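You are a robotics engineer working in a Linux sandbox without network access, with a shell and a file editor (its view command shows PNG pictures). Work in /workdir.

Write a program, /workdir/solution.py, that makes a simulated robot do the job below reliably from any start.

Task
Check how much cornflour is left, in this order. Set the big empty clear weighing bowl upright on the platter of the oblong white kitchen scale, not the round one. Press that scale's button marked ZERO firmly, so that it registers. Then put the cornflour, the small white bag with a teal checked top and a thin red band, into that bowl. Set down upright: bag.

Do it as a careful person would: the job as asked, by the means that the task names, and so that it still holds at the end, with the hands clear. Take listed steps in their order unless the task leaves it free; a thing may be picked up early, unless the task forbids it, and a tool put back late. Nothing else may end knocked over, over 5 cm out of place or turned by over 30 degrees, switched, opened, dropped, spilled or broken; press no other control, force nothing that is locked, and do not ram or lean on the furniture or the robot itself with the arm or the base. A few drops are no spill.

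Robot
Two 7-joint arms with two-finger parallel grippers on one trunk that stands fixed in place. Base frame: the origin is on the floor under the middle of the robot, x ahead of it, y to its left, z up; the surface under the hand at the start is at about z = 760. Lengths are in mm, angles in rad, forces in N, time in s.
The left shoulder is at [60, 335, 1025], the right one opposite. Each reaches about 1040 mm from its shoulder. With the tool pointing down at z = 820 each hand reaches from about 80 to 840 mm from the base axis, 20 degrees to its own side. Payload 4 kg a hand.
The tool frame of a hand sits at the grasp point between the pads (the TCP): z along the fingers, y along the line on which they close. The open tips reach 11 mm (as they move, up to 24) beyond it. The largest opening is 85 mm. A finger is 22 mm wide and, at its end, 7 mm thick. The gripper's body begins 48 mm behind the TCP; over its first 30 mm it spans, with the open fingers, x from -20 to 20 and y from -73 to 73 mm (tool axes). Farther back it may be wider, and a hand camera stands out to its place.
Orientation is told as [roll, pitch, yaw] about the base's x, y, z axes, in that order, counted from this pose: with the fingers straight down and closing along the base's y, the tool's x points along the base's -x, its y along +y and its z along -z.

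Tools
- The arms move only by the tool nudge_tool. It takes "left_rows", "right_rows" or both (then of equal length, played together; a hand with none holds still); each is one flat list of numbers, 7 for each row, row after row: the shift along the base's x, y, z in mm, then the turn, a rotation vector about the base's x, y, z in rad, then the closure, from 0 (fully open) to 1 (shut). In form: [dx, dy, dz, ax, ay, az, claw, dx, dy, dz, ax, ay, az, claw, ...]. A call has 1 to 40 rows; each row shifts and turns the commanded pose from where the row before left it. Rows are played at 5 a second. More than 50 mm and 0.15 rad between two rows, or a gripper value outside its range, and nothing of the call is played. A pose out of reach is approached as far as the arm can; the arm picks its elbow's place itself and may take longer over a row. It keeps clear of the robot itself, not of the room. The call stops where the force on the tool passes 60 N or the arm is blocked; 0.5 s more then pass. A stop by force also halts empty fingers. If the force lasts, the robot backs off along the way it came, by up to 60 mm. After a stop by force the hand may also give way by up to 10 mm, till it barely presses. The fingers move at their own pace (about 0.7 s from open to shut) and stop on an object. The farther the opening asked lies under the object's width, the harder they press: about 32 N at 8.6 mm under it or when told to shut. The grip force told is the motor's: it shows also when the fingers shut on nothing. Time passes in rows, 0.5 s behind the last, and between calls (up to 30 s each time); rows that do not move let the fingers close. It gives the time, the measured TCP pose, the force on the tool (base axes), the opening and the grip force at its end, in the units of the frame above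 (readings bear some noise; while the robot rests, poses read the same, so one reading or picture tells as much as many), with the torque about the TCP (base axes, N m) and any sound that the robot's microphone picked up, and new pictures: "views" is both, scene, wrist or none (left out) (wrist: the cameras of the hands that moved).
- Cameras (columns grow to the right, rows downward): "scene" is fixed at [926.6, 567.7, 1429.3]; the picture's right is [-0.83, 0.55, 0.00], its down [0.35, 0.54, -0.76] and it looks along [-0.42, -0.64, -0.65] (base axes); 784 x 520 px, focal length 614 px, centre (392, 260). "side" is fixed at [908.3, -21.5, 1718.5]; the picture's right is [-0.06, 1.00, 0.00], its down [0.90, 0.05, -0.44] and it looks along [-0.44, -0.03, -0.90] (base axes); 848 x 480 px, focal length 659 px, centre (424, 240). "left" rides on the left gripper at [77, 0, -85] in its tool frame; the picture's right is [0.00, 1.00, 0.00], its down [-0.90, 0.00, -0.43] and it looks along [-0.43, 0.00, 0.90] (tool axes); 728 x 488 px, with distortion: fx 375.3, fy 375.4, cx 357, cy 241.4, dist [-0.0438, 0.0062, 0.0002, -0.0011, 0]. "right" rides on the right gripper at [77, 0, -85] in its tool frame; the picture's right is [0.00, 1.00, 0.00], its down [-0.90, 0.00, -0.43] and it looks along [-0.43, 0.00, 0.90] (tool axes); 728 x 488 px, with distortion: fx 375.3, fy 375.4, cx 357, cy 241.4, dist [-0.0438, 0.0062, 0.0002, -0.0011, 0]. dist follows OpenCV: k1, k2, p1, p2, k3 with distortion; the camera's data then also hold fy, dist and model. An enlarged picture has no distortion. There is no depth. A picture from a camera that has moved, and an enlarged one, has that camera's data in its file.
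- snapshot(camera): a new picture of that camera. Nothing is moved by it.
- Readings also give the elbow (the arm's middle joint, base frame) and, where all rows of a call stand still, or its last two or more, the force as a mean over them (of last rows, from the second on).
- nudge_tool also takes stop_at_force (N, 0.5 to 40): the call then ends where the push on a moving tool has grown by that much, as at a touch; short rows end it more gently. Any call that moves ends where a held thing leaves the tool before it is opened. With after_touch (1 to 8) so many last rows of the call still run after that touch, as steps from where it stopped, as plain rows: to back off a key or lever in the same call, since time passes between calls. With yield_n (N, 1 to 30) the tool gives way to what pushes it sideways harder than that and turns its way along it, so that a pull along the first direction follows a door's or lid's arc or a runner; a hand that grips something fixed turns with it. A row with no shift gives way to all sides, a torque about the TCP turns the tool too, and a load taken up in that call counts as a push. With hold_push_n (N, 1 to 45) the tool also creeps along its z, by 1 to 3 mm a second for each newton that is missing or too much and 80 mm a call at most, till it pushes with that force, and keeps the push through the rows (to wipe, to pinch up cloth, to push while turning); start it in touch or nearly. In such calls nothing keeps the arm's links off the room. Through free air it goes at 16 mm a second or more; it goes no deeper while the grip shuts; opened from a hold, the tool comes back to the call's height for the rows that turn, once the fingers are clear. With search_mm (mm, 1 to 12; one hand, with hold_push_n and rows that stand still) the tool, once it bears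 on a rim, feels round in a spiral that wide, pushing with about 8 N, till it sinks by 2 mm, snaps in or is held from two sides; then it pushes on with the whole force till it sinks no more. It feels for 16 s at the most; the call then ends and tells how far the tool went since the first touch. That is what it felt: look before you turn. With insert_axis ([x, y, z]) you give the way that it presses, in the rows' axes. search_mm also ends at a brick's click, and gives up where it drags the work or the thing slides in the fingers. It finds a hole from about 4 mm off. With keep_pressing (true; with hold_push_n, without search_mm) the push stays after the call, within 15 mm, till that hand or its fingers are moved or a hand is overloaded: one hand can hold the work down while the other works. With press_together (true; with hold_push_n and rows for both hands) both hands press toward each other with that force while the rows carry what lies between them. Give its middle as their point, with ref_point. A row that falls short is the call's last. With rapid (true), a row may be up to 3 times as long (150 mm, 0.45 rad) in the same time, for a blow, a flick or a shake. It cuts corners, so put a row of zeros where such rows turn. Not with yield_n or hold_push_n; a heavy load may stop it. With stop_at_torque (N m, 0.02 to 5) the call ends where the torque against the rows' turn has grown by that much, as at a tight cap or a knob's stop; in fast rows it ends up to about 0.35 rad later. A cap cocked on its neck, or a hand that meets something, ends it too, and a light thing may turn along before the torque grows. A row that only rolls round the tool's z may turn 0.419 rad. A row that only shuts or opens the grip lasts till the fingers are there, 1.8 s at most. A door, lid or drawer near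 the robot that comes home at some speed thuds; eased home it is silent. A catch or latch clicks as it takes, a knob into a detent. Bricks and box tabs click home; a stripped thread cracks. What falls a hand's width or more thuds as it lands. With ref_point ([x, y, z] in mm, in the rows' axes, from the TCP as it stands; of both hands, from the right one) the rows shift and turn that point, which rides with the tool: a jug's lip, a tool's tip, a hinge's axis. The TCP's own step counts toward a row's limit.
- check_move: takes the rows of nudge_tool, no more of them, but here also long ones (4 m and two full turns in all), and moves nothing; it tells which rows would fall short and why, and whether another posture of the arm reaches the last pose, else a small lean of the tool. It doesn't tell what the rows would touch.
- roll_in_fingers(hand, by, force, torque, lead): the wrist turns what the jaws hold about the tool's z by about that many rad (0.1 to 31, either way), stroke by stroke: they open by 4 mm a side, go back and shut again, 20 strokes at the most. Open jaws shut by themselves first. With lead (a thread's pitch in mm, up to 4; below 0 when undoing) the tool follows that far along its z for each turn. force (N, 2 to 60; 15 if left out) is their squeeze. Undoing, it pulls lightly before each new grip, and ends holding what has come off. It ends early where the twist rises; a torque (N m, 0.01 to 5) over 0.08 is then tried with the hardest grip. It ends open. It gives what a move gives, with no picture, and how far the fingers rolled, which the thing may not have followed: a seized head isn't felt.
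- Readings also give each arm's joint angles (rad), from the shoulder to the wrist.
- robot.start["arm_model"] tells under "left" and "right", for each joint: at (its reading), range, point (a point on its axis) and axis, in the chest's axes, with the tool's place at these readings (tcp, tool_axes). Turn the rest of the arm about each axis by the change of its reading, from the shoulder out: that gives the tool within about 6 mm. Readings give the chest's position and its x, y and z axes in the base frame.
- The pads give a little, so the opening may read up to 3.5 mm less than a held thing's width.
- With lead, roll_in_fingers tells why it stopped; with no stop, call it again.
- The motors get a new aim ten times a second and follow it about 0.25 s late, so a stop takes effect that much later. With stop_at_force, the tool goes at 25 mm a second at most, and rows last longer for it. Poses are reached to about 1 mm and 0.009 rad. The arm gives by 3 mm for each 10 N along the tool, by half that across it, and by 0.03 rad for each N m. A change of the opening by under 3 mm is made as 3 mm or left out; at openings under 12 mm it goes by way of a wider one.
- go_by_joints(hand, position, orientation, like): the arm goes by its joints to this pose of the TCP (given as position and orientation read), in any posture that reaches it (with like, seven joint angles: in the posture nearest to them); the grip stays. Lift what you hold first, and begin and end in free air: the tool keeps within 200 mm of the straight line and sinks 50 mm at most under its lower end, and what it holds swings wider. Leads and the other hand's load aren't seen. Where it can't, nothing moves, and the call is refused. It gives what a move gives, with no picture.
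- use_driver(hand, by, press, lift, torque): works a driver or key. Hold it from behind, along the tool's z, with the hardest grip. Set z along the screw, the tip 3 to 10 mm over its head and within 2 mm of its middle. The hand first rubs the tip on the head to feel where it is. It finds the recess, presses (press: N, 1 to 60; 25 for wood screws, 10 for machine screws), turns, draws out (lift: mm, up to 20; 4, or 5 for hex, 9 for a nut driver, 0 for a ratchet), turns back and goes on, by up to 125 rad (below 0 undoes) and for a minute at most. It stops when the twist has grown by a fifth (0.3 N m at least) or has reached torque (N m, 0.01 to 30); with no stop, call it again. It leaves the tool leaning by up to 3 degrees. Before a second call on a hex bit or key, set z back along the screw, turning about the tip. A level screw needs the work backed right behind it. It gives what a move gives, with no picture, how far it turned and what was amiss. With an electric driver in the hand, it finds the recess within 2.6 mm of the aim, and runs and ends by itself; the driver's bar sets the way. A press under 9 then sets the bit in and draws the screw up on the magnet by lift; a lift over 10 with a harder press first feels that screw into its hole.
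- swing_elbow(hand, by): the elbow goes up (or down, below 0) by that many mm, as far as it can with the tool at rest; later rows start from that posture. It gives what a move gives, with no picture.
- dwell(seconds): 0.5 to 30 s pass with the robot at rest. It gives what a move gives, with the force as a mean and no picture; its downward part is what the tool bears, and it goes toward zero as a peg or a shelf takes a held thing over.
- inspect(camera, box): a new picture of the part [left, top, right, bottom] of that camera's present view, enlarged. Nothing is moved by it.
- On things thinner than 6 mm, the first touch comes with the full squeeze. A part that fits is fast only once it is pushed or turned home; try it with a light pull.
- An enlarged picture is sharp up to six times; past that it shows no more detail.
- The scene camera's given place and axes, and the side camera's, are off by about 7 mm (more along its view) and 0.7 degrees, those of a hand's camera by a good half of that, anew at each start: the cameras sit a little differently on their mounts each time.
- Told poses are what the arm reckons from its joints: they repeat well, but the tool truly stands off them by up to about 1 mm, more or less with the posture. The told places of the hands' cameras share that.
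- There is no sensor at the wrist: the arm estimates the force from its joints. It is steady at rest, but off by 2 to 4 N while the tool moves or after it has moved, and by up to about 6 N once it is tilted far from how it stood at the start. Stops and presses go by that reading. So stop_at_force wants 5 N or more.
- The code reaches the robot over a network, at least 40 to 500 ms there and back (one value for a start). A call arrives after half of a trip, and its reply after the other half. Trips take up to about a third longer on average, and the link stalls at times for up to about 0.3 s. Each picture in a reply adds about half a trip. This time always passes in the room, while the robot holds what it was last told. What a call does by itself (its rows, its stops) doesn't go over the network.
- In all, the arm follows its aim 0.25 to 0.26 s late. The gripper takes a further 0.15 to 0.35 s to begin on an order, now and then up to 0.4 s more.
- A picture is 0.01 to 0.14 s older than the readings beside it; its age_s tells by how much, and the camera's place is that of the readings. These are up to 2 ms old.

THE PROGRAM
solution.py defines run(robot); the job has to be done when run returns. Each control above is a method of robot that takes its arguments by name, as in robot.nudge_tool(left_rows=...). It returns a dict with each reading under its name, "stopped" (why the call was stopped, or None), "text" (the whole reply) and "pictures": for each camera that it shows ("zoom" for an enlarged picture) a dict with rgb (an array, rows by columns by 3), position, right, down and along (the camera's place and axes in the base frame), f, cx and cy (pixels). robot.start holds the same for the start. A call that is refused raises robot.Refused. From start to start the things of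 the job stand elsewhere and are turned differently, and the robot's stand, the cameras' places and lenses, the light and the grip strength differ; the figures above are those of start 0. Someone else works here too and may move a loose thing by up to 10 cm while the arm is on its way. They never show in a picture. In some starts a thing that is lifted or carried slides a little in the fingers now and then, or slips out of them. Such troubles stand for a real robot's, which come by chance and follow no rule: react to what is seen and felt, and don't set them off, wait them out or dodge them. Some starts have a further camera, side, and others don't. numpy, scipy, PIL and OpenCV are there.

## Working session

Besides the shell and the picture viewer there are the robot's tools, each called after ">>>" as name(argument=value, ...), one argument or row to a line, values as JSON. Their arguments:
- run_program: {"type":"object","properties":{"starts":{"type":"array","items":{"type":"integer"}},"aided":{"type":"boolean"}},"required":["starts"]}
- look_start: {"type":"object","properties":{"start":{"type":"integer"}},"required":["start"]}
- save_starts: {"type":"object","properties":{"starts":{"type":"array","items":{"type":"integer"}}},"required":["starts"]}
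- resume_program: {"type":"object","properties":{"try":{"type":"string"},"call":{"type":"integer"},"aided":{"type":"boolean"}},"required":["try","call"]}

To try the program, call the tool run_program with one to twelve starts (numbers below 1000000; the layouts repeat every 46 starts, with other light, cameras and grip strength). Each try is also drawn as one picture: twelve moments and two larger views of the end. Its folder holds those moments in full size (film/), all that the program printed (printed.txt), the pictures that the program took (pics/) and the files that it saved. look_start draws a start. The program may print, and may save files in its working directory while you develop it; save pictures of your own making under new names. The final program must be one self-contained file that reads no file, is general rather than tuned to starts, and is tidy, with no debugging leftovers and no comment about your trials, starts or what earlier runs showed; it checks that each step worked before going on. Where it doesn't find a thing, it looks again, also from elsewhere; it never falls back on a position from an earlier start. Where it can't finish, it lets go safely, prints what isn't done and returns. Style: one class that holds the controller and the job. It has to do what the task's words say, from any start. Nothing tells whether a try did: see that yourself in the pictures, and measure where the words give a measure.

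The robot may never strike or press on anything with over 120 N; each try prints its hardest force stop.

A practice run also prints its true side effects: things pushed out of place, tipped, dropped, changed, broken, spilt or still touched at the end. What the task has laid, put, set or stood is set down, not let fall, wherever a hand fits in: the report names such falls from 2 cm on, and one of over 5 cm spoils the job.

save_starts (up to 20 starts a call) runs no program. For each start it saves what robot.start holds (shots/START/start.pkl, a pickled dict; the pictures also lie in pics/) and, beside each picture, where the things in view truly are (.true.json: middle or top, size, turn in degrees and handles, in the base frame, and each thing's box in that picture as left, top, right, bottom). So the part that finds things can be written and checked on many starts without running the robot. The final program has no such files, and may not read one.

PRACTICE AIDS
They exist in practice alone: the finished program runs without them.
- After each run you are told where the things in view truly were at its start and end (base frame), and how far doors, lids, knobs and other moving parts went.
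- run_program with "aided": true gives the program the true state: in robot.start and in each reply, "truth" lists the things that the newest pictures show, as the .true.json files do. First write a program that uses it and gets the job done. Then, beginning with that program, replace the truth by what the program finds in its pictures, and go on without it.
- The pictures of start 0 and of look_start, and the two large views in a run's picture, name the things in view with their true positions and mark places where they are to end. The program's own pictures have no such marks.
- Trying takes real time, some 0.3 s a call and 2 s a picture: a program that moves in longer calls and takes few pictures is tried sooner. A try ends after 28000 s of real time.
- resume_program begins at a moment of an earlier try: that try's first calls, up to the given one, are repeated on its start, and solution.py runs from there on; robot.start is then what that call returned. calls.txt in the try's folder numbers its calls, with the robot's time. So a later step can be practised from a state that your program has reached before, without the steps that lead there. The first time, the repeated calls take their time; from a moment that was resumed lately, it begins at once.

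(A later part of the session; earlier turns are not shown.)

View /workdir/runs/018_start137/film.png

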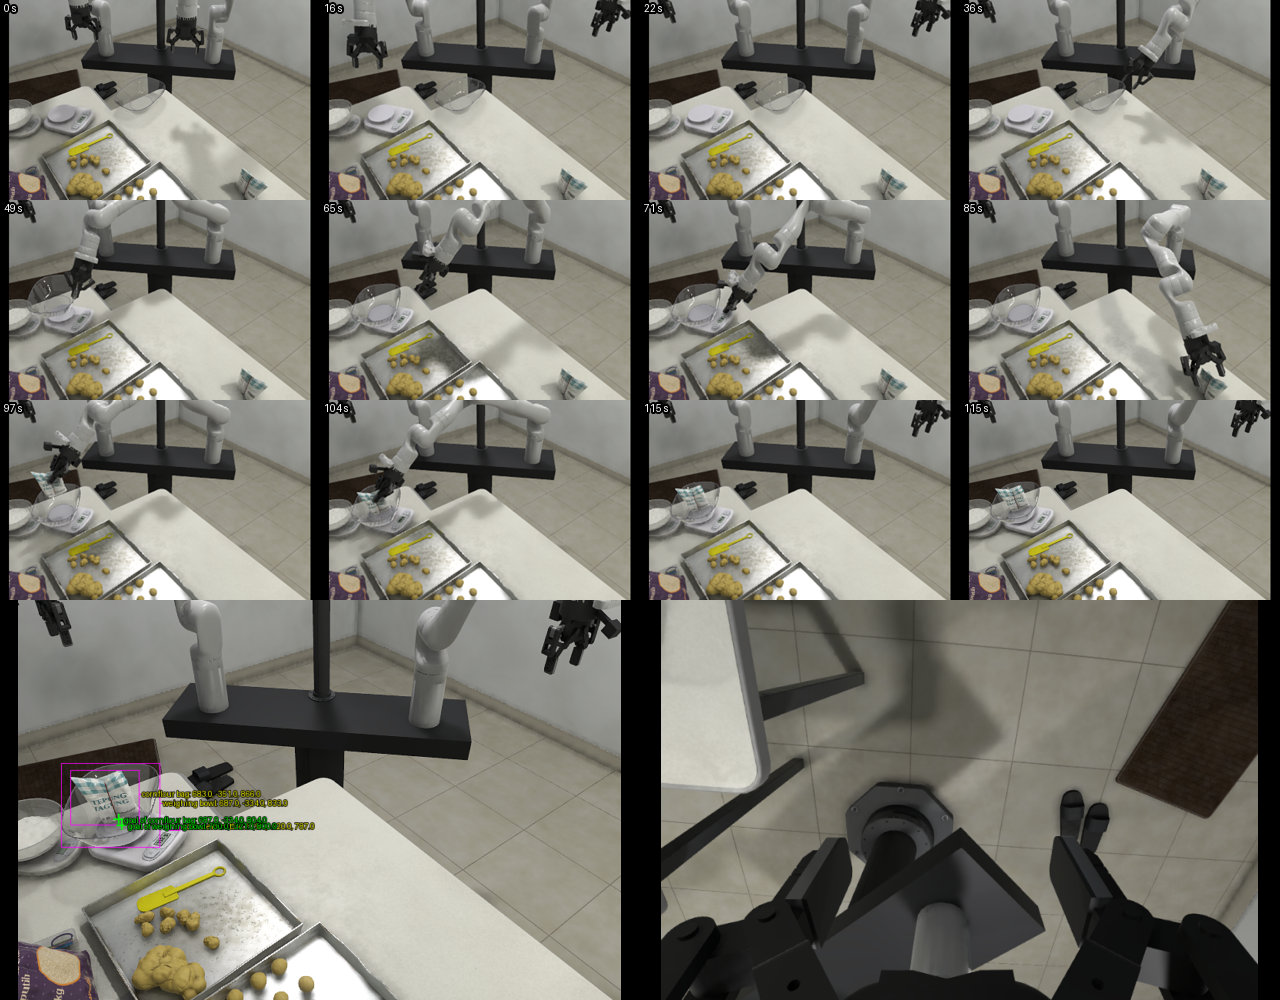

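```bash
cd /workdir; ls; ls dev; cat dev/main.py
```

```text
dev
out
pics
runs
shots
solution.py
start0
a1.py
b1.py
b2.py
b3.py
b4.py
b5.py
b6.py
base.py
base2.py
common.py
data.py
dbg.py
e1.py
e2.py
e3.py
e4.py
e5.py
f1.py
f2.py
f3.py
f4.py
g1.py
m1.py
main.py
main_v1.py
odd.sh
s1.py
s2.py
s3.py
show.sh
t1.py
t10.py
t11.py
t2.py
t3.py
t4.py
t5.py
t6.py
t7.py
t8.py
t9.py
vis.py
x1.py
x2.py
x3.py
x4.py
"""Weighs the cornflour: bowl onto the oblong scale, press ZERO, bag upright into the bowl.

Lengths are in mm and angles in rad, in the base frame.
A hand's pose is [x, y, z, heading, roll, pitch]: heading is where its camera side faces,
and with a positive pitch the fingers point that way too.
A thing's place is [x, y, z, yaw], z being the level that it stands on.
A model is an array of (point, direction) pairs in the thing's own frame.
A plan is (cost, hand, poses).
"""
import itertools

import cv2
import numpy as np
from scipy import fft
from scipy.spatial.transform import Rotation

rad = np.radians
norm = np.linalg.norm

SIDE = {'left': 1, 'right': -1}
SHOULDER = {hand: np.array([60.0, 335.0 * side, 1025.0]) for hand, side in SIDE.items()}
TABLE = 760.0
PLATTER = TABLE + 40
CRUISE = TABLE + 230
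WRIST = 309.5
CAMERA_AT = np.array([77.0, 0.0, -85.0])
CAMERA_ALONG = np.array([-0.431, 0.0, 0.902])
FINGERTIP = np.array([-9.0, 0.0, 24.0])
HAND_HULL = np.array([(x * sx, y * sy, z) for sx in (1, -1) for sy in (1, -1) for x, y, z in (
    (11, 35, 20), (20, 60, -20), (20, 73, -55), (56, 25, -80), (40, 40, -130))] + [(96, 0, -100)])
WORK_AREA = np.array([[150.0, -750.0], [1000.0, 850.0]])
LOOKOUTS = [(500, 250), (700, -250), (800, 300), (450, -100), (550, 550), (450, -450)]

ZERO_KEY = np.array([96.0, 41.0, 29.0])
BOWL_HEIGHT = 65.0
BOWL_FLOOR = 4.0
BOWL_WALLS = [(123.0, rad(32)), (90.0, rad(24.5))]
BAG_NECK = np.array([0.0, 3.0, 70.0])
BAG_TWIST = rad(-8)
# Closure of the fingers on the way in, holding, and letting go.
CLOSURES = {'bowl': (0.45, 1.0, 0.6), 'bag': (0.0, 0.87, 0.1)}
# Match that counts anywhere, and match that confirms an expected place.
MATCHES = {'scale': (0.38, 0.22), 'bowl': (0.37, 0.22), 'bag': (0.76, 0.58)}
SYMMETRY = {'scale': 2 * np.pi, 'bowl': np.pi, 'bag': 2 * np.pi}
GOAL_LEVEL = {'bowl': PLATTER, 'bag': PLATTER + BOWL_FLOOR}
GOAL_RADIUS = {'bowl': 16, 'bag': 45}


# ---------------------------------------------------------------- geometry

def wrap(angle, period=2 * np.pi):
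    return (angle + period / 2) % period - period / 2


def bearing(vector):
    return np.arctan2(vector[1], vector[0])


def turned(vector, angle):
    return Rotation.from_rotvec([0, 0, angle]).apply(np.array(vector, float))


def gap(a, b):
    return norm(a[:2] - b[:2])


def pose(point, heading, roll=0.0, pitch=0.0):
    return np.r_[point, heading, roll, pitch].astype(float)


def frame(p):
    return Rotation.from_euler('ZXY', [p[3], p[4], -p[5]]).as_matrix() * [1, -1, -1]


def back(p, distance):
    return np.r_[p[:3] - distance * frame(p)[:, 2], p[3:]]


def up(p, height):
    return p + [0, 0, height, 0, 0, 0]


def raised(p):
    return back(p, max(0.0, CRUISE - p[2]) / max(0.5, -frame(p)[2, 2]))


def moved_along(p, place, point, turn):
    """A pose or place p, after the thing at place has gone to point and turned."""
    return np.r_[point[:3] + turned(p[:3] - place[:3], turn), p[3] + turn, p[4:]]


def carry_path(grasp, place, goal, turn, lift):
    """Straight up by lift, then across to above the goal, turning on the way."""
    return [moved_along(grasp, place, np.r_[place[:2] + share * (goal[:2] - place[:2]), place[2] + lift],
                        turn * min(1.0, 1.2 * share)) for share in np.linspace(0, 1, 7)]


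def alike(p, q):
    return norm(p[:3] - q[:3]) < 25 and np.abs(p[3:] - q[3:]).max() < 0.15


def placed(places, model):
    places = np.atleast_2d(places)
    turn = Rotation.from_euler('z', -places[:, 3:]).as_matrix()
    return model[:, 0] @ turn + places[:, None, :3], model[:, 1] @ turn


# ---------------------------------------------------------------- shapes

def trace(corners, step):
    """Points and tangents along a line."""
    corners = np.array(corners, float)
    run = np.r_[0, np.cumsum(norm(np.diff(corners, axis=0), axis=1))]
    marks = np.linspace(0, run[-1], round(run[-1] / step) + 1)
    points = np.column_stack([np.interp(marks, run, column) for column in corners.T])
    steps = np.diff(points, axis=0)
    return np.stack([points[:-1] + steps / 2, steps / norm(steps, axis=1)[:, None]], 1)


def loop(corners, z, step):
    return trace([(x, y, z) for x, y in [*corners, corners[0]]], step)


def oval(a, b, power=2.0):
    angle = np.linspace(0, 2 * np.pi, 120, endpoint=False)
    way = np.c_[np.cos(angle), np.sin(angle)]
    return way * [a, b] / (np.abs(way) ** power).sum(1, keepdims=True) ** (1 / power)


def pad_edges():
    """Edges of the open fingers, in the tool frame."""
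    edges = [((9.2, 43.5, 11), (9.2, 48.3, 11), 0.6), ((-8, 42.5, 11), (8, 42.5, 11), 1.2),
             ((-10.3, 42.5, 8), (-10.3, 42.5, -24), 2), ((11, 49.3, 8), (11, 49.3, -25.8), 2),
             ((11, 44.3, 8), (11, 44.3, -25.8), 2), ((11, 44.3, -25.8), (11, 49.3, -25.8), 0.6)]
    return np.vstack([trace(np.array([a, b]) * [1, side, 1], step)
                      for side in (1, -1) for a, b, step in edges])


def scale_outline():
    """Platter, panel, display, both keys and housing; x runs from the platter to the panel."""
    axis = np.array([0, -2.9])
    key = np.array([(82.2, 33.7), (110.4, 33.7), (105.5, 55.4), (87, 55.4)])
    display = np.array([(86.5, -19.8), (105.5, -19.8), (105.5, 19.8), (86.5, 19.8)])
    flank = np.array([(123, 2), (121, 37), (115, 62), (108, 73), (96, 77), (-25, 72), (-45, 64),
                      (-56, 50), (-60, 17)])
    return np.vstack([
        loop(oval(55.7, 55.7), 39, 3), loop(oval(20.7, 63, 2.8) + axis + [96, 0], 29, 3),
        loop(display + axis, 29, 2), loop(key + axis, 29, 2), loop(key * [1, -1] + axis, 29, 2),
        loop(np.vstack([flank, flank[::-1] * [1, -1]]) + [0, -1.7], 20, 6)])


def bowl_outline():
    """Rim and foot ring; x runs along the bowl."""
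    return np.vstack([loop(oval(123.2, 90.2, 2.9), 64, 4), loop(oval(53, 53), 2, 5)])


def bag_top():
    """The checked top as patches, each with its outward area; x runs from the tall corner on."""
    seam = [(-50, 21, 123), (-24, 18, 112), (-5, 8, 102), (17, 9, 102), (46, 4, 100)]
    front = [(-44, 0, 90), (-20, -8, 80), (2, -10, 70), (21, -20, 77), (46, -11, 74)]
    rear = [(-43, 22, 92), (-19, 27, 83), (2, 14, 73), (22, 10, 74), (40, 4, 74)]
    rings = [front + rear[::-1] + front[:1], seam + seam[::-1] + seam[:1]]
    marks = np.linspace(0, 10, 41)
    low, high = [np.column_stack([np.interp(marks, range(11), column) for column in zip(*ring)])
                 for ring in rings]
    net = np.linspace(low, high, 7)
    a, b, c, d = net[:-1, :-1], net[:-1, 1:], net[1:, 1:], net[1:, :-1]
    return np.stack([(a + b + c + d) / 4, np.cross(b - d, c - a) / 2], 2).reshape(-1, 2, 3)


PADS = pad_edges()
OUTLINES = {'scale': (scale_outline(), rad(np.arange(0, 360, 5))),
            'bowl': (bowl_outline(), rad(np.arange(0, 180, 6)))}
BAG = bag_top()


# ---------------------------------------------------------------- pictures

def camera_axes(view):
    return np.array([view['right'], view['down'], view['along']])


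def pixels(view, points):
    local = np.float32(points - view['position']) @ np.float32(camera_axes(view).T)
    depth = np.maximum(local[..., 2], 1)
    x, y = local[..., 0] / depth, local[..., 1] / depth
    if view.get('dist') is not None:
        k1, k2, p1, p2, k3 = map(float, view['dist'])
        r2 = np.minimum(x * x + y * y, 4)
        k = 1 + r2 * (k1 + r2 * (k2 + r2 * k3))
        x, y = (x * k + 2 * p1 * x * y + p2 * (r2 + 2 * x * x),
                y * k + 2 * p2 * x * y + p1 * (r2 + 2 * y * y))
    return (np.float32(view['cx'] - 0.5 + view['f'] * x),
            np.float32(view['cy'] - 0.5 + view.get('fy', view['f']) * y))


def on_level(view, pixel, z):
    """Where the ray through a pixel comes down to the height z."""
    lens = np.array([[view['f'], 0, view['cx']], [0, view.get('fy', view['f']), view['cy']], [0, 0, 1]])
    x, y = cv2.undistortPoints(np.array([[pixel]], float) + 0.5, lens, view.get('dist'))[0, 0]
    ray = np.array([x, y, 1]) @ camera_axes(view)
    return view['position'] + ray * (z - view['position'][2]) / min(ray[2], -1e-3)


def sample(image, where):
    return cv2.remap(image, *where, cv2.INTER_LINEAR)


def blur(image, sigma):
    return cv2.GaussianBlur(np.float32(image), (0, 0), sigma)


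def morph(mask, operation, size):
    return cv2.morphologyEx(mask, operation, cv2.getStructuringElement(cv2.MORPH_ELLIPSE, (size, size)))


def climb(score, start, spread, count=200):
    """Maximises a score over batches of trials by the cross-entropy method."""
    random = np.random.default_rng(0)
    best = mean = np.array(start, float)
    cover = np.diag(np.square(spread, dtype=float))
    for _ in range(6):
        trials = np.vstack([best, random.multivariate_normal(mean, cover, count)])
        scores = score(trials)
        top = trials[np.argsort(-scores)[:count // 10]]
        cover = 0.75 * np.cov(top.T) + 0.15 * (top - mean).T @ (top - mean) / len(top) + 0.1 * cover
        best, mean = top[0], top.mean(0)
    return best, scores.max()


def shade(view):
    return np.log(np.float32(view['rgb']).mean(2) + 25)


def edge_field(gray, faint=0.012):
    """Edge directions as doubled angles, so that light and dark sides count alike."""
    gray = blur(gray, 0.8)
    gx, gy = cv2.Scharr(gray, -1, 1, 0) / 32, cv2.Scharr(gray, -1, 0, 1) / 32
    return np.dstack([gx * gx - gy * gy, 2 * gx * gy]) / (gx * gx + gy * gy + faint ** 2)[..., None]


def edge_match(view, field, points, tangents):
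    u, v = pixels(view, points)
    du, dv = np.subtract(pixels(view, points + tangents), (u, v))
    edge = sample(field, (u, v))
    return ((edge[..., 0] * (dv * dv - du * du) - edge[..., 1] * 2 * du * dv)
            / (du * du + dv * dv + 1e-6)).mean(1)


def mount_error(view, tcp, axes):
    """How far a hand's camera is off its told place, in its own axes, judged by the open fingers."""
    field = edge_field(shade(view), 0.03)
    points, tangents = tcp + PADS[:, 0] @ axes.T, PADS[:, 1] @ axes.T

    def scorer(sigma):
        soft = blur(field, sigma)
        return lambda shifts: edge_match(view, soft, points - (shifts @ camera_axes(view))[:, None], tangents)

    shifts = np.mgrid[-14:14.1:1.4, -12:12.1:1.2, -20:20.1:2].reshape(3, -1).T
    return climb(scorer(1.2), shifts[scorer(3)(shifts).argmax()], [1.2] * 3)


def scan_outline(name, views, area, z, count, cell=3.0):
    """The likeliest places of an outline in an area, by correlation on the planes of its lines."""
    model, yaws = OUTLINES[name]
    origin, end = area + np.array([[-1], [1]]) * (np.abs(model[:, 0, :2]).max() + 20)
    columns, rows = [fft.next_fast_len(int(n)) for n in (end - origin) / cell]
    fine = origin + (np.dstack(np.mgrid[:2 * rows, :2 * columns][::-1]) - 0.5) * cell / 2
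    heights = np.unique(model[:, 0, 2])

    def spectrum(view, height):
        gray = shade(view)
        u, v = pixels(view, np.dstack([fine, np.full(fine.shape[:2], z + height)]))
        inside = (u > 3) & (u < gray.shape[1] - 4) & (v > 3) & (v < gray.shape[0] - 4)
        field = blur(edge_field(sample(gray, (u, v))) * inside[..., None], 1.2)
        field = cv2.resize(field, (columns, rows), interpolation=cv2.INTER_AREA)
        return fft.fft2(field[..., 0] + 1j * field[..., 1])

    spectra = [np.array([spectrum(view, height) for height in heights]) for view in views]
    best, best_yaw = np.zeros((rows, columns)), np.zeros((rows, columns))
    for yaw in yaws:
        (points,), (tangents,) = placed([0, 0, 0, yaw], model)
        stencil = np.zeros((len(heights), rows, columns), np.complex64)
        column, row = np.round(points[:, :2].T / cell).astype(int)
        np.add.at(stencil, (np.searchsorted(heights, model[:, 0, 2]), row, column),
                  -(tangents[:, 0] + 1j * tangents[:, 1]) ** 2)
        stencil = fft.fft2(stencil).conj()
        total = 0
        for view, seen in zip(views, spectra):
            match = np.maximum(fft.ifft2((seen * stencil).sum(0)).real, 0) ** 2
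            slack = 2 * round(view['doubt'] / cell) + 1
            total = total + morph(match, cv2.MORPH_DILATE, slack) + 0.1 * match
        best_yaw[total > best] = yaw
        best = np.maximum(best, total)
    spots = origin + np.dstack(np.mgrid[:rows, :columns][::-1]) * cell
    best[((spots < area[0]) | (spots > area[1])).any(2)] = -1
    found = []
    for _ in range(count):
        peak = np.unravel_index(best.argmax(), best.shape)
        found.append(np.r_[spots[peak], z, best_yaw[peak]])
        best[norm(spots - spots[peak], axis=2) < 40] = -1
    return found


def fit_outline(name, view, near, reach):
    """Places of an outline within reach of near, with their matches."""
    model = OUTLINES[name][0]
    field = edge_field(shade(view))
    coarse, fine = [blur(field, sigma) for sigma in (3.5, 1.6)]
    for guess in scan_outline(name, [view], near[:2] + [[-reach], [reach]], near[2], 3):
        guess, _ = climb(lambda p: edge_match(view, coarse, *placed(p, model)), guess, [4, 4, 0, 0.04])
        yield climb(lambda p: edge_match(view, fine, *placed(p, model)), guess, [1, 1, 0, 0.01])


def colours(rgb, white):
    """Per pixel: lightness, how much it has the hue of the bag's checks, and how vivid it is."""
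    soft = blur(rgb, 0.8)
    lightness, light = soft.mean(2) / white, np.log(soft + 12)
    tint = light - light.mean(2, keepdims=True)
    unclipped = np.where(soft.max(2) < 246, lightness, 0)
    tint -= np.median(tint[unclipped >= np.percentile(unclipped, 75)], 0)
    red, green, blue = tint.transpose(2, 0, 1)
    teal = green - red - 1.5 * np.abs(blue - green - 0.3 * (green - red))
    return lightness, teal * (lightness > 0.3), np.ptp(tint, axis=2)


def white_level(view):
    return np.percentile(view['rgb'].mean(2), 90)


def close_up(view, point, reach=100, cell=1.25):
    """A view aimed at a point, with masks of pale teal checks, of unhidden and of vivid parts."""
    ray = point - view['position']
    along = ray / norm(ray)
    right = np.cross(view['down'], along)
    right /= norm(right)
    down = np.cross(along, right)
    marks = np.arange(-reach + cell / 2, reach, cell)
    rgb = sample(view['rgb'], pixels(view, point + marks[:, None] * right + marks[:, None, None] * down))
    lightness, teal, vivid = colours(rgb, white_level(view))
    _, parts = cv2.connectedComponents(morph(np.uint8(teal > 0.024), cv2.MORPH_OPEN, 4))
    checks = np.zeros(teal.shape, np.uint8)
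    for label in np.setdiff1d(parts[teal > 0.09], 0):
        part = parts == label
        if np.median(lightness[part]) > 0.42 and np.percentile(teal[part], 80) < 0.26:
            checks[part] = 1
    checks = morph(checks, cv2.MORPH_CLOSE, 15)
< truncated lines 402-598 >
...tops = 0
        for _, hand, poses in sorted((plan for plan in plans if np.isfinite(plan[0])), key=price)[:80]:
            way = stops < 3 and self.route(hand, *poses)
            if way:
                self.visited.append(poses[0])
                self.claw[hand] = closure
                if self.move(hand, *way):
                    return hand, poses
                stops += 1
        return None, None

    # ---- seeing

    def corrected(self, camera, view):
        """The view with its camera's place put right, as far as that is known."""
        if camera in SIDE and camera not in self.offset and self.state[camera + '_grip_width'] > 84:
            shift, match = mount_error(view, *self.reading(camera))
            if match > 0.55:
                self.offset[camera] = shift
        if camera not in self.offset:
            return dict(view, doubt=6 if camera in SIDE else 15)
        return dict(view, position=view['position'] + self.offset[camera] @ camera_axes(view), doubt=5)

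    def picture(self, camera):
        return self.corrected(camera, self.robot.snapshot(camera=camera)['pictures'][camera])

    def align_fixed_cameras(self):
        """Shifts the fixed cameras so that they show the scale where a hand's camera measured it."""
        for camera in self.fixed:
            view = self.first_views[camera]
            place = locate('scale', view, self.at['scale'], slack=50)
            if place is not None and gap(place, self.at['scale']) < 50:
                self.offset[camera] = camera_axes(view) @ (self.at['scale'] - place)[:3]

    def aligned_cameras(self):
        return [camera for camera in self.fixed if camera in self.offset]

    def look_at(self, place, distance=320):
        """Brings the camera of the handier hand above a place, and returns that hand."""
        point, plans = place[:3] + [0, 0, 50], []
        for hand, pitch, swing in itertools.product(SIDE, rad([25, 45, 60, 5]), rad([0, 40, -40])):
            p = pose([0, 0, 0], bearing(point - SHOULDER[hand]) + swing, 0, pitch)
            p[:3] = point - frame(p) @ (CAMERA_AT + distance * CAMERA_ALONG + [-30, 0, 0])
            p = self.unwound(hand, p)
            plans.append((self.strain(hand, p) + 2 * abs(pitch - rad(25)) + abs(swing), hand, [p]))
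        return self.begin(plans)[0]

    def sight(self, name, *cameras, near=None, slack=8):
        """Measures a thing near its last place, with the first of these cameras that shows it."""
        for camera in cameras:
            place = locate(name, self.picture(camera), self.at[name] if near is None else near, slack)
            if place is not None:
                self.at[name] = place
                return True
        return False

    def guesses(self, name):
        """Where a thing may be: as last known, as seen with the arms aside, then as seen from the hands."""
        yield from [self.at[name]] if name in self.at else candidates(name, list(self.first_views.values()))
        self.park(*SIDE)
        yield from candidates(name, [self.picture(camera) for camera in self.fixed])
        for x, y in LOOKOUTS:
            hand = self.look_at(np.array([x, y, TABLE]), distance=380)
            if hand:
                yield from candidates(name, [self.picture(hand)])

    def find(self, name):
        """Searches the table and the scale for a thing, and confirms it from close by."""
        for guess in self.guesses(name):
            guess = np.r_[guess[:2], TABLE, guess[3]]
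            if name != 'scale' and gap(guess, self.at['scale']) < 95:
                guess[:3] = *self.at['scale'][:2], GOAL_LEVEL[name]
            hand = self.look_at(guess)
            if hand and self.sight(name, hand, near=guess, slack=0):
                return
        raise RuntimeError(f'the {name} is not seen standing anywhere')

    # ---- planning

    def key_point(self):
        scale = self.at['scale']
        return scale[:3] + turned(ZERO_KEY, scale[3])

    def goal(self, name):
        """The place where a thing belongs; the bowl has a long side towards ZERO."""
        if name == 'bag':
            return self.at['bowl'] + [0, 0, BOWL_FLOOR, 0]
        scale = self.at['scale']
        return np.r_[scale[:2], PLATTER, bearing(self.key_point() - scale[:3]) + np.pi / 2]

    def bowl_plans(self, goal):
        """Ways to pinch the bowl's wall and carry it to goal, with the hand off the far side of the scale."""
        bowl, bag = self.at['bowl'], self.at['bag']
        passes_bag = norm(np.linspace(bowl[:2], goal[:2], 20) - bag[:2], axis=1).min() < 230
        lift = (TABLE + 155 if passes_bag else PLATTER + 48) - bowl[2]
        most_turn = 4 if bowl[2] == TABLE else 1
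        for hand, wall, flip, pitch in itertools.product(SIDE, range(4), (1, -1), rad([0, 15, -15, 30, -30])):
            side, (radius, slope), long_side = bowl[3] + wall * np.pi / 2, BOWL_WALLS[wall % 2], wall % 2
            point = bowl[:3] + turned([radius - 16 * np.sin(slope), 0, BOWL_HEIGHT - 16 * np.cos(slope)], side)
            grasp = self.unwound(hand, pose(point, side - flip * np.pi / 2, -flip * slope, pitch))
            hull = np.vstack([p[:3] + HAND_HULL @ frame(p).T for p in (grasp, back(grasp, 40))])
            room = norm(hull[hull[:, 2] < bowl[2] + 135, :2] - bag[:2], axis=1).min() - 55
            ends = [goal[3] - np.pi / 2] if long_side else [goal[3], goal[3] - np.pi]
            for end, laps in itertools.product(ends, (0, 1, -1)):
                turn = wrap(end - side) + laps * 2 * np.pi
                if room > 5 and abs(turn) < most_turn:
                    poses = [back(grasp, 110), grasp, *carry_path(grasp, bowl, goal, turn, lift)]
                    cost = self.strain(hand, *poses, back(poses[-1], 90))
                    cost += 2 * abs(pitch) + abs(turn) / 2 + 3 * (1 - long_side) + max(0, 45 - room) / 15
                    yield cost, hand, poses

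    def bag_plans(self, goal):
        """Ways to pinch the bag under its checked top and carry it to goal, best lengthwise."""
        bag = self.at['bag']
        lift = PLATTER + BOWL_HEIGHT + 35 - bag[2]
        neck, axis = bag[:3] + turned(BAG_NECK, bag[3]), bag[3] + BAG_TWIST
        top = placed(bag, BAG)[0][0] - neck
        skews, pitches = rad([0, 10, -10, 20, -20, 30, -30, 38, -38, 45, -45]), rad([0, 15, 25, 35, 42, 48, -15, -25])
        for hand, end, skew, pitch in itertools.product(SIDE, (0, np.pi), skews, pitches):
            grasp = pose(neck, axis + end + skew, 0, pitch)
            local = top @ frame(grasp)
            shallower = max(0.0, -local[np.abs(local[:, 0]) < 26, 2].min() - 39)
            grasp = back(grasp, shallower)
            grasp[:3] -= frame(grasp)[:, 1] * shallower * np.sin(pitch) * np.tan(skew)
            grasp = self.unwound(hand, grasp)
            cost = self.strain(hand, grasp, back(grasp, 110))
            cost += 2 * abs(pitch) + (skew / 0.2) ** 2 + (pitch < 0) + shallower / 20
            if np.isfinite(cost):
                endings = []
                for heading in rad(np.arange(-180, 180, 12)):
                    last = self.unwound(hand, moved_along(grasp, bag, goal, heading - grasp[3]))
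                    turn = last[3] - grasp[3]
                    endings.append((self.strain(hand, last, up(last, 96)) + abs(np.sin(heading - goal[3]))
                                    + 0.3 * abs(turn), turn))
                extra, turn = min(endings)
                path = carry_path(grasp, bag, goal, turn, lift)
                yield cost + extra + 0.2 * self.strain(hand, *path), hand, [back(grasp, 110), grasp, *path]

    def key_plans(self):
        """Ways to put the shut fingers on ZERO, leaning away from the bowl's rim."""
        key = self.key_point()
        for hand, pitch, swing in itertools.product(SIDE, rad([30, 38]), rad([0, 12, -12])):
            p = pose(key, bearing(self.at['scale'][:3] - key) + swing, 0, pitch)
            p[:3] -= frame(p) @ FINGERTIP
            p = self.unwound(hand, p)
            poses = [up(back(p, 130), 20), up(back(p, 50), 12), up(p, 12), p]
            yield self.strain(hand, raised(poses[0]), *poses) + 4 * abs(swing) + 5 * pitch, hand, poses

    # ---- handling

    def holds(self, name, hand):
        if name == 'bowl':
            return 1.2 < self.state[hand + '_grip_width'] < 9
        return self.state[hand + '_finger_force'] > 3

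    def close_in(self, name, hand, grasp):
        """Goes down to the grasp by sight. Returns the grasp reached, or None if the thing has gone."""
        for distance in (110, 45, 0):
            guard = {} if distance else {'stop_at_force': 12}
            if distance < 110 and not self.move(hand, back(grasp, distance), step=20, **guard):
                return None
            was = self.at[name]
            if not self.sight(name, hand) and distance:
                return None
            turn = wrap(self.at[name][3] - was[3], SYMMETRY[name])
            if gap(self.at[name], was) > 12 or abs(turn) > 0.2:
                return None
            if distance:
                grasp = moved_along(grasp, was, self.at[name], turn)
            else:
                self.at[name] = was
        return grasp

    def let_go(self, name, hand):
        self.grip(hand, CLOSURES[name][2])
        self.move(hand, back(self.tool(hand), 110), step=25)

    def set_down(self, name, hand, last):
        """Lowers what the hand holds until it stands, and only then lets go."""
        self.move(hand, up(last, 40), step=15)
        for _ in range(2):
            self.move(hand, up(last, -5 if name == 'bowl' else -3), step=4, stop_at_force=6)
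            if self.tool(hand)[2] < last[2] + 8:
                break
        self.let_go(name, hand)

    def carry(self, name, hand, path):
        """Lifts what the hand holds and takes it along the path; tells whether it came along."""
        return (self.holds(name, hand) and self.move(hand, path[0], step=20)
                and self.holds(name, hand) and self.move(hand, *path[1:], step=30, turn=0.12)
                and self.holds(name, hand))

    def take_aim(self, name):
        """Brings a hand above a thing. If no arm spans the whole way, a free spot serves as a halfway goal."""
        plans = self.bowl_plans if name == 'bowl' else self.bag_plans
        for goal in (self.goal(name), self.free_spot):
            if goal is not self.free_spot or gap(goal, self.at[name]) > 100:
                hand, poses = self.begin(plans(goal), CLOSURES[name][0])
                if hand:
                    return hand, poses, goal
        raise RuntimeError(f'no arm can carry the {name} to its place')

    def transfer(self, name):
        """One try at taking a thing to its goal. Tells whether it was seen where the try left it."""
        hand, (above, planned, *path), goal = self.take_aim(name)
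        grasp = self.close_in(name, hand, planned)
        if grasp is None:
            self.move(hand, above, step=25)
            return self.sight(name, hand)
        place, turn = self.at[name], path[-1][3] - grasp[3]
        path = carry_path(grasp, place, goal, turn, path[0][2] - planned[2])
        self.grip(hand, CLOSURES[name][1])
        if self.carry(name, hand, path):
            if goal is not self.free_spot:
                self.sight('scale' if name == 'bowl' else 'bowl', hand, *self.aligned_cameras())
                goal = self.goal(name)
            last = moved_along(grasp, place, goal, turn)
            if self.move(hand, up(last, path[-1][2] - last[2]), step=20):
                self.set_down(name, hand, last)
                self.at[name] = np.r_[goal[:3], place[3] + turn]
                return self.sight(name, hand, slack=25)
        here = self.tool(hand)
        if self.holds(name, hand):
            nearest = np.argmin([gap(p, here) for p in path])
            self.move(hand, *path[nearest::-1], step=30, turn=0.12)
            self.set_down(name, hand, grasp)
        else:
            self.at[name] = moved_along(place, grasp, here, here[3] - grasp[3])
            self.let_go(name, hand)
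        return False

    def stands_at_goal(self, name):
        """A bag that has toppled can pass for upright in one view, so a second one has to agree."""
        place, goal = self.at[name], self.goal(name)
        if place[2] != goal[2] or gap(place, goal) > GOAL_RADIUS[name]:
            return False
        if name == 'bowl':
            return True
        self.park(*SIDE)
        for camera in [*self.aligned_cameras(), None]:
            camera = camera or self.look_at(place)
            second = locate(name, self.picture(camera), place, slack=20) if camera else None
            if second is not None and gap(second, place) < 20:
                return True
        return False

    def deliver(self, name):
        """Carries a thing until it is seen standing at its goal."""
        for _ in range(8):
            if not self.transfer(name):
                self.find(name)
            if self.stands_at_goal(name):
                return
        raise RuntimeError(f'the {name} did not come to stand in its place')

    def press_zero(self):
        """Presses ZERO, deeper each time, until it clicks."""
        for depth in (7, 8, 9, 11):
            hand, poses = self.begin(self.key_plans())
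            if not hand:
                raise RuntimeError('no arm reaches the ZERO key')
            was = self.at['scale']
            if not self.sight('scale', hand):
                self.find('scale')
                continue
            *way, key = [moved_along(p, was, self.at['scale'], wrap(self.at['scale'][3] - was[3])) for p in poses]
            self.claw[hand] = 1.0
            clicked = False
            if self.move(hand, *way, step=20):
                self.move(hand, up(key, 3), step=5)
                self.move(hand, up(key, -depth), up(key, -depth), step=2.5)
                clicked = 'click' in str(self.state.get('heard'))
            self.move(hand, up(key, 14), way[0], step=25)
            if clicked:
                return
        raise RuntimeError('the ZERO key did not click')

    # ---- the job

    def prepare(self):
        self.find('scale')
        self.align_fixed_cameras()
        self.find('bag')
        self.find('bowl')
        self.free_spot = self.at['bowl']

    def run(self):
        steps = [('find the scale, the bowl and the cornflour', self.prepare),
                 ('set the bowl on the platter', lambda: self.deliver('bowl')),
                 ('press ZERO', self.press_zero),
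                 ('stand the cornflour in the bowl', lambda: self.deliver('bag'))]
        try:
            while steps:
                steps[0][1]()
                del steps[0]
            print('Done: the cornflour stands in the bowl on the zeroed scale.')
        except RuntimeError as trouble:
            print(f'Stopped, as {trouble}. Not done: ' + '; '.join(text for text, _ in steps) + '.')
        self.park(*SIDE)


def run(robot):
    Weighing(robot).run()
```

```bash
cd /workdir; sed -n 398,602p dev/main.py
```

```text
        for trial in (first, flipped):
            yield climb(score, trial, [5, 5, 0, 0.15], 100)


def locate(name, view, near, slack=0):
    """A thing's place as a view shows it, or None. Within slack of near a weaker match will do."""
    def expected(place):
        return gap(place, near) < slack and abs(wrap(place[3] - near[3], SYMMETRY[name])) < 0.45

    reach = 130 if near[2] == TABLE else 45
    fits = fit_bag(view, near, reach) if name == 'bag' else fit_outline(name, view, near, reach)
    place, match = max(fits, key=lambda fit: fit[1] + 0.09 * expected(fit[0]), default=(near, 0))
    sure, likely = MATCHES[name]
    return place if match > (likely if expected(place) else sure) else None


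def candidates(name, views):
    """The two likeliest places of a thing on the whole table."""
    if name != 'bag':
        return scan_outline(name, views, WORK_AREA, TABLE, 2)
    fits = [fit for view in views for fit in fit_bag(view, [0, 0, TABLE], np.inf) if fit[1] > 0.5]
    found = []
    for place, _ in sorted(fits, key=lambda fit: -fit[1]):
        if all(gap(place, other) > 80 for other in found):
            found.append(place)
    return found[:2]


# ---------------------------------------------------------------- the robot and its job

class Weighing:
    """Drives both arms through the job. A step that cannot be done raises RuntimeError."""

    def __init__(self, robot):
        self.robot = robot
        self.state = robot.start
        self.claw = dict.fromkeys(SIDE, 0.0)
        self.fixed = [camera for camera in robot.start['pictures'] if camera not in SIDE]
        self.offset = {}
        self.first_views = {camera: self.corrected(camera, view)
                            for camera, view in robot.start['pictures'].items()}
        self.at = {}
        self.free_spot = None
        self.visited = []

    # ---- moving

    def reading(self, hand):
        turn = Rotation.from_euler('xyz', self.state[hand + '_orientation'])
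        return np.array(self.state[hand + '_position']), turn.as_matrix() * [-1, 1, -1]

    def tool(self, hand):
        """The hand's pose, with its heading counted as far round as the last joint has turned."""
        tcp, axes = self.reading(hand)
        heading, roll, lean = Rotation.from_matrix(axes * [1, -1, -1]).as_euler('ZXY')
        p = pose(tcp, heading, roll, -lean)
        wound = bearing(self.wrist(hand, p)) - SIDE[hand] * self.state[hand + '_joint angles'][6]
        p[3] = wound + wrap(heading - wound)
        return p

    def wrist(self, hand, p):
        return back(p, WRIST)[:3] - SHOULDER[hand]

    def unwound(self, hand, p):
        """The same pose with the last joint least turned."""
        outward = bearing(self.wrist(hand, p))
        return pose(p[:3], outward + wrap(p[3] - outward), *p[4:])

    def strain(self, hand, *poses):
        """How near the worst of these poses comes to the arm's limits; infinite beyond them."""
        worst = 0.0
        for p in poses:
            wrist = self.wrist(hand, p)
            span, twist = norm(wrist), abs(p[3] - bearing(wrist))
            if not 270 < span < 728 or norm(wrist[:2]) < 150 or twist > 2.9:
                return np.inf
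            worst = max(worst, (max(0, span - 660) / 45) ** 2 + (max(0, 380 - span) / 70) ** 2
                        + (max(0, twist - 1.8) / 0.7) ** 2)
        return worst

    def rows(self, hand, poses, step, turn):
        rows = []
        for a, b in zip([self.tool(hand), *poses], poses):
            count = np.ceil(max(norm(b[:3] - a[:3]) / step, np.abs(b[3:] - a[3:]).sum() / turn, 1))
            stages = np.linspace(a, b, int(count) + 1)
            for p, q in zip(stages, stages[1:]):
                spin = Rotation.from_matrix(frame(q) @ frame(p).T).as_rotvec()
                rows.append([*(q[:3] - p[:3]), *spin, self.claw[hand]])
        return np.array(rows)

    def reaches(self, hand, *poses):
        rows = self.rows(hand, poses, 250, 0.7)
        try:
            reply = self.robot.check_move(**{hand + '_rows': rows.ravel().tolist()})
        except self.robot.Refused:
            return False
        return 'every row is in reach' in reply['text']

    def move(self, hand, *poses, step=45, turn=0.14, **options):
        """Goes straight from pose to pose, and tells whether the hand arrived."""
        rows = self.rows(hand, poses, step, turn)
        for first in range(0, len(rows), 40):
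            try:
                self.state = self.robot.nudge_tool(
                    **{hand + '_rows': rows[first:first + 40].ravel().tolist()}, **options)
            except self.robot.Refused:
                return False
            if self.state['stopped']:
                return False
        miss = np.abs(self.tool(hand) - poses[-1])
        return miss[:3].max() < 5 and miss[3:].max() < 0.05

    def grip(self, hand, closure):
        self.claw[hand] = closure
        self.state = self.robot.nudge_tool(**{hand + '_rows': [0, 0, 0, 0, 0, 0, closure] * 2})

    def rest(self, hand):
        return self.unwound(hand, pose([330, SIDE[hand] * 590, 1060], SIDE[hand] * 0.7))

    def park(self, *hands):
        for hand in hands:
            here = self.tool(hand)
            if norm(here[:3] - self.rest(hand)[:3]) > 30:
                self.move(hand, raised(here), self.rest(hand))

    def route(self, hand, goal, *onward):
        """A way to goal above everything on the table, from which the arm can go on, or None."""
        self.park('left' if hand == 'right' else 'right')
        here = self.tool(hand)
        if norm(here[:3] - goal[:3]) < 30 and np.abs(here[3:] - goal[3:]).max() < 0.3:
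            ways = [[goal]]
        else:
            ways = [[raised(here), *via, raised(goal), goal] for via in ([], [self.rest(hand)])]
        return next((way for way in ways if self.reaches(hand, *way, *onward)), None)

    def begin(self, plans, closure=0.0):
        """Goes to the first pose of the easiest plan that an arm can follow, shunning those tried before.

        Returns that plan's hand and poses, or twice None.
        """
        def price(plan):
            cost, hand, (first, *_) = plan
            travel = gap(first, here[hand]) / 1000 + 0.1 * abs(first[3] - here[hand][3])
            return cost + travel + 2 * sum(alike(first, p) for p in self.visited)

        here = {hand: self.tool(hand) for hand in SIDE}
        stops = 0
        for _, hand, poses in sorted((plan for plan in plans if np.isfinite(plan[0])), key=price)[:80]:
            way = stops < 3 and self.route(hand, *poses)
            if way:
                self.visited.append(poses[0])
                self.claw[hand] = closure
                if self.move(hand, *way):
                    return hand, poses
                stops += 1
        return None, None

    # ---- seeing

    def corrected(self, camera, view):
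        """The view with its camera's place put right, as far as that is known."""
        if camera in SIDE and camera not in self.offset and self.state[camera + '_grip_width'] > 84:
            shift, match = mount_error(view, *self.reading(camera))
            if match > 0.55:
                self.offset[camera] = shift
        if camera not in self.offset:
            return dict(view, doubt=6 if camera in SIDE else 15)
        return dict(view, position=view['position'] + self.offset[camera] @ camera_axes(view), doubt=5)

    def picture(self, camera):
        return self.corrected(camera, self.robot.snapshot(camera=camera)['pictures'][camera])

    def align_fixed_cameras(self):
        """Shifts the fixed cameras so that they show the scale where a hand's camera measured it."""
        for camera in self.fixed:
            view = self.first_views[camera]
            place = locate('scale', view, self.at['scale'], slack=50)
            if place is not None and gap(place, self.at['scale']) < 50:
                self.offset[camera] = camera_axes(view) @ (self.at['scale'] - place)[:3]

    def aligned_cameras(self):
        return [camera for camera in self.fixed if camera in self.offset]

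    def look_at(self, place, distance=320):
        """Brings the camera of the handier hand above a place, and returns that hand."""
        point, plans = place[:3] + [0, 0, 50], []
        for hand, pitch, swing in itertools.product(SIDE, rad([25, 45, 60, 5]), rad([0, 40, -40])):
            p = pose([0, 0, 0], bearing(point - SHOULDER[hand]) + swing, 0, pitch)
            p[:3] = point - frame(p) @ (CAMERA_AT + distance * CAMERA_ALONG + [-30, 0, 0])
            p = self.unwound(hand, p)
            plans.append((self.strain(hand, p) + 2 * abs(pitch - rad(25)) + abs(swing), hand, [p]))
        return self.begin(plans)[0]

    def sight(self, name, *cameras, near=None, slack=8):
        """Measures a thing near its last place, with the first of these cameras that shows it."""
        for camera in cameras:
            place = locate(name, self.picture(camera), self.at[name] if near is None else near, slack)
            if place is not None:
                self.at[name] = place
                return True
        return False

    def guesses(self, name):
        """Where a thing may be: as last known, as seen with the arms aside, then as seen from the hands."""
        yield from [self.at[name]] if name in self.at else candidates(name, list(self.first_views.values()))
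```

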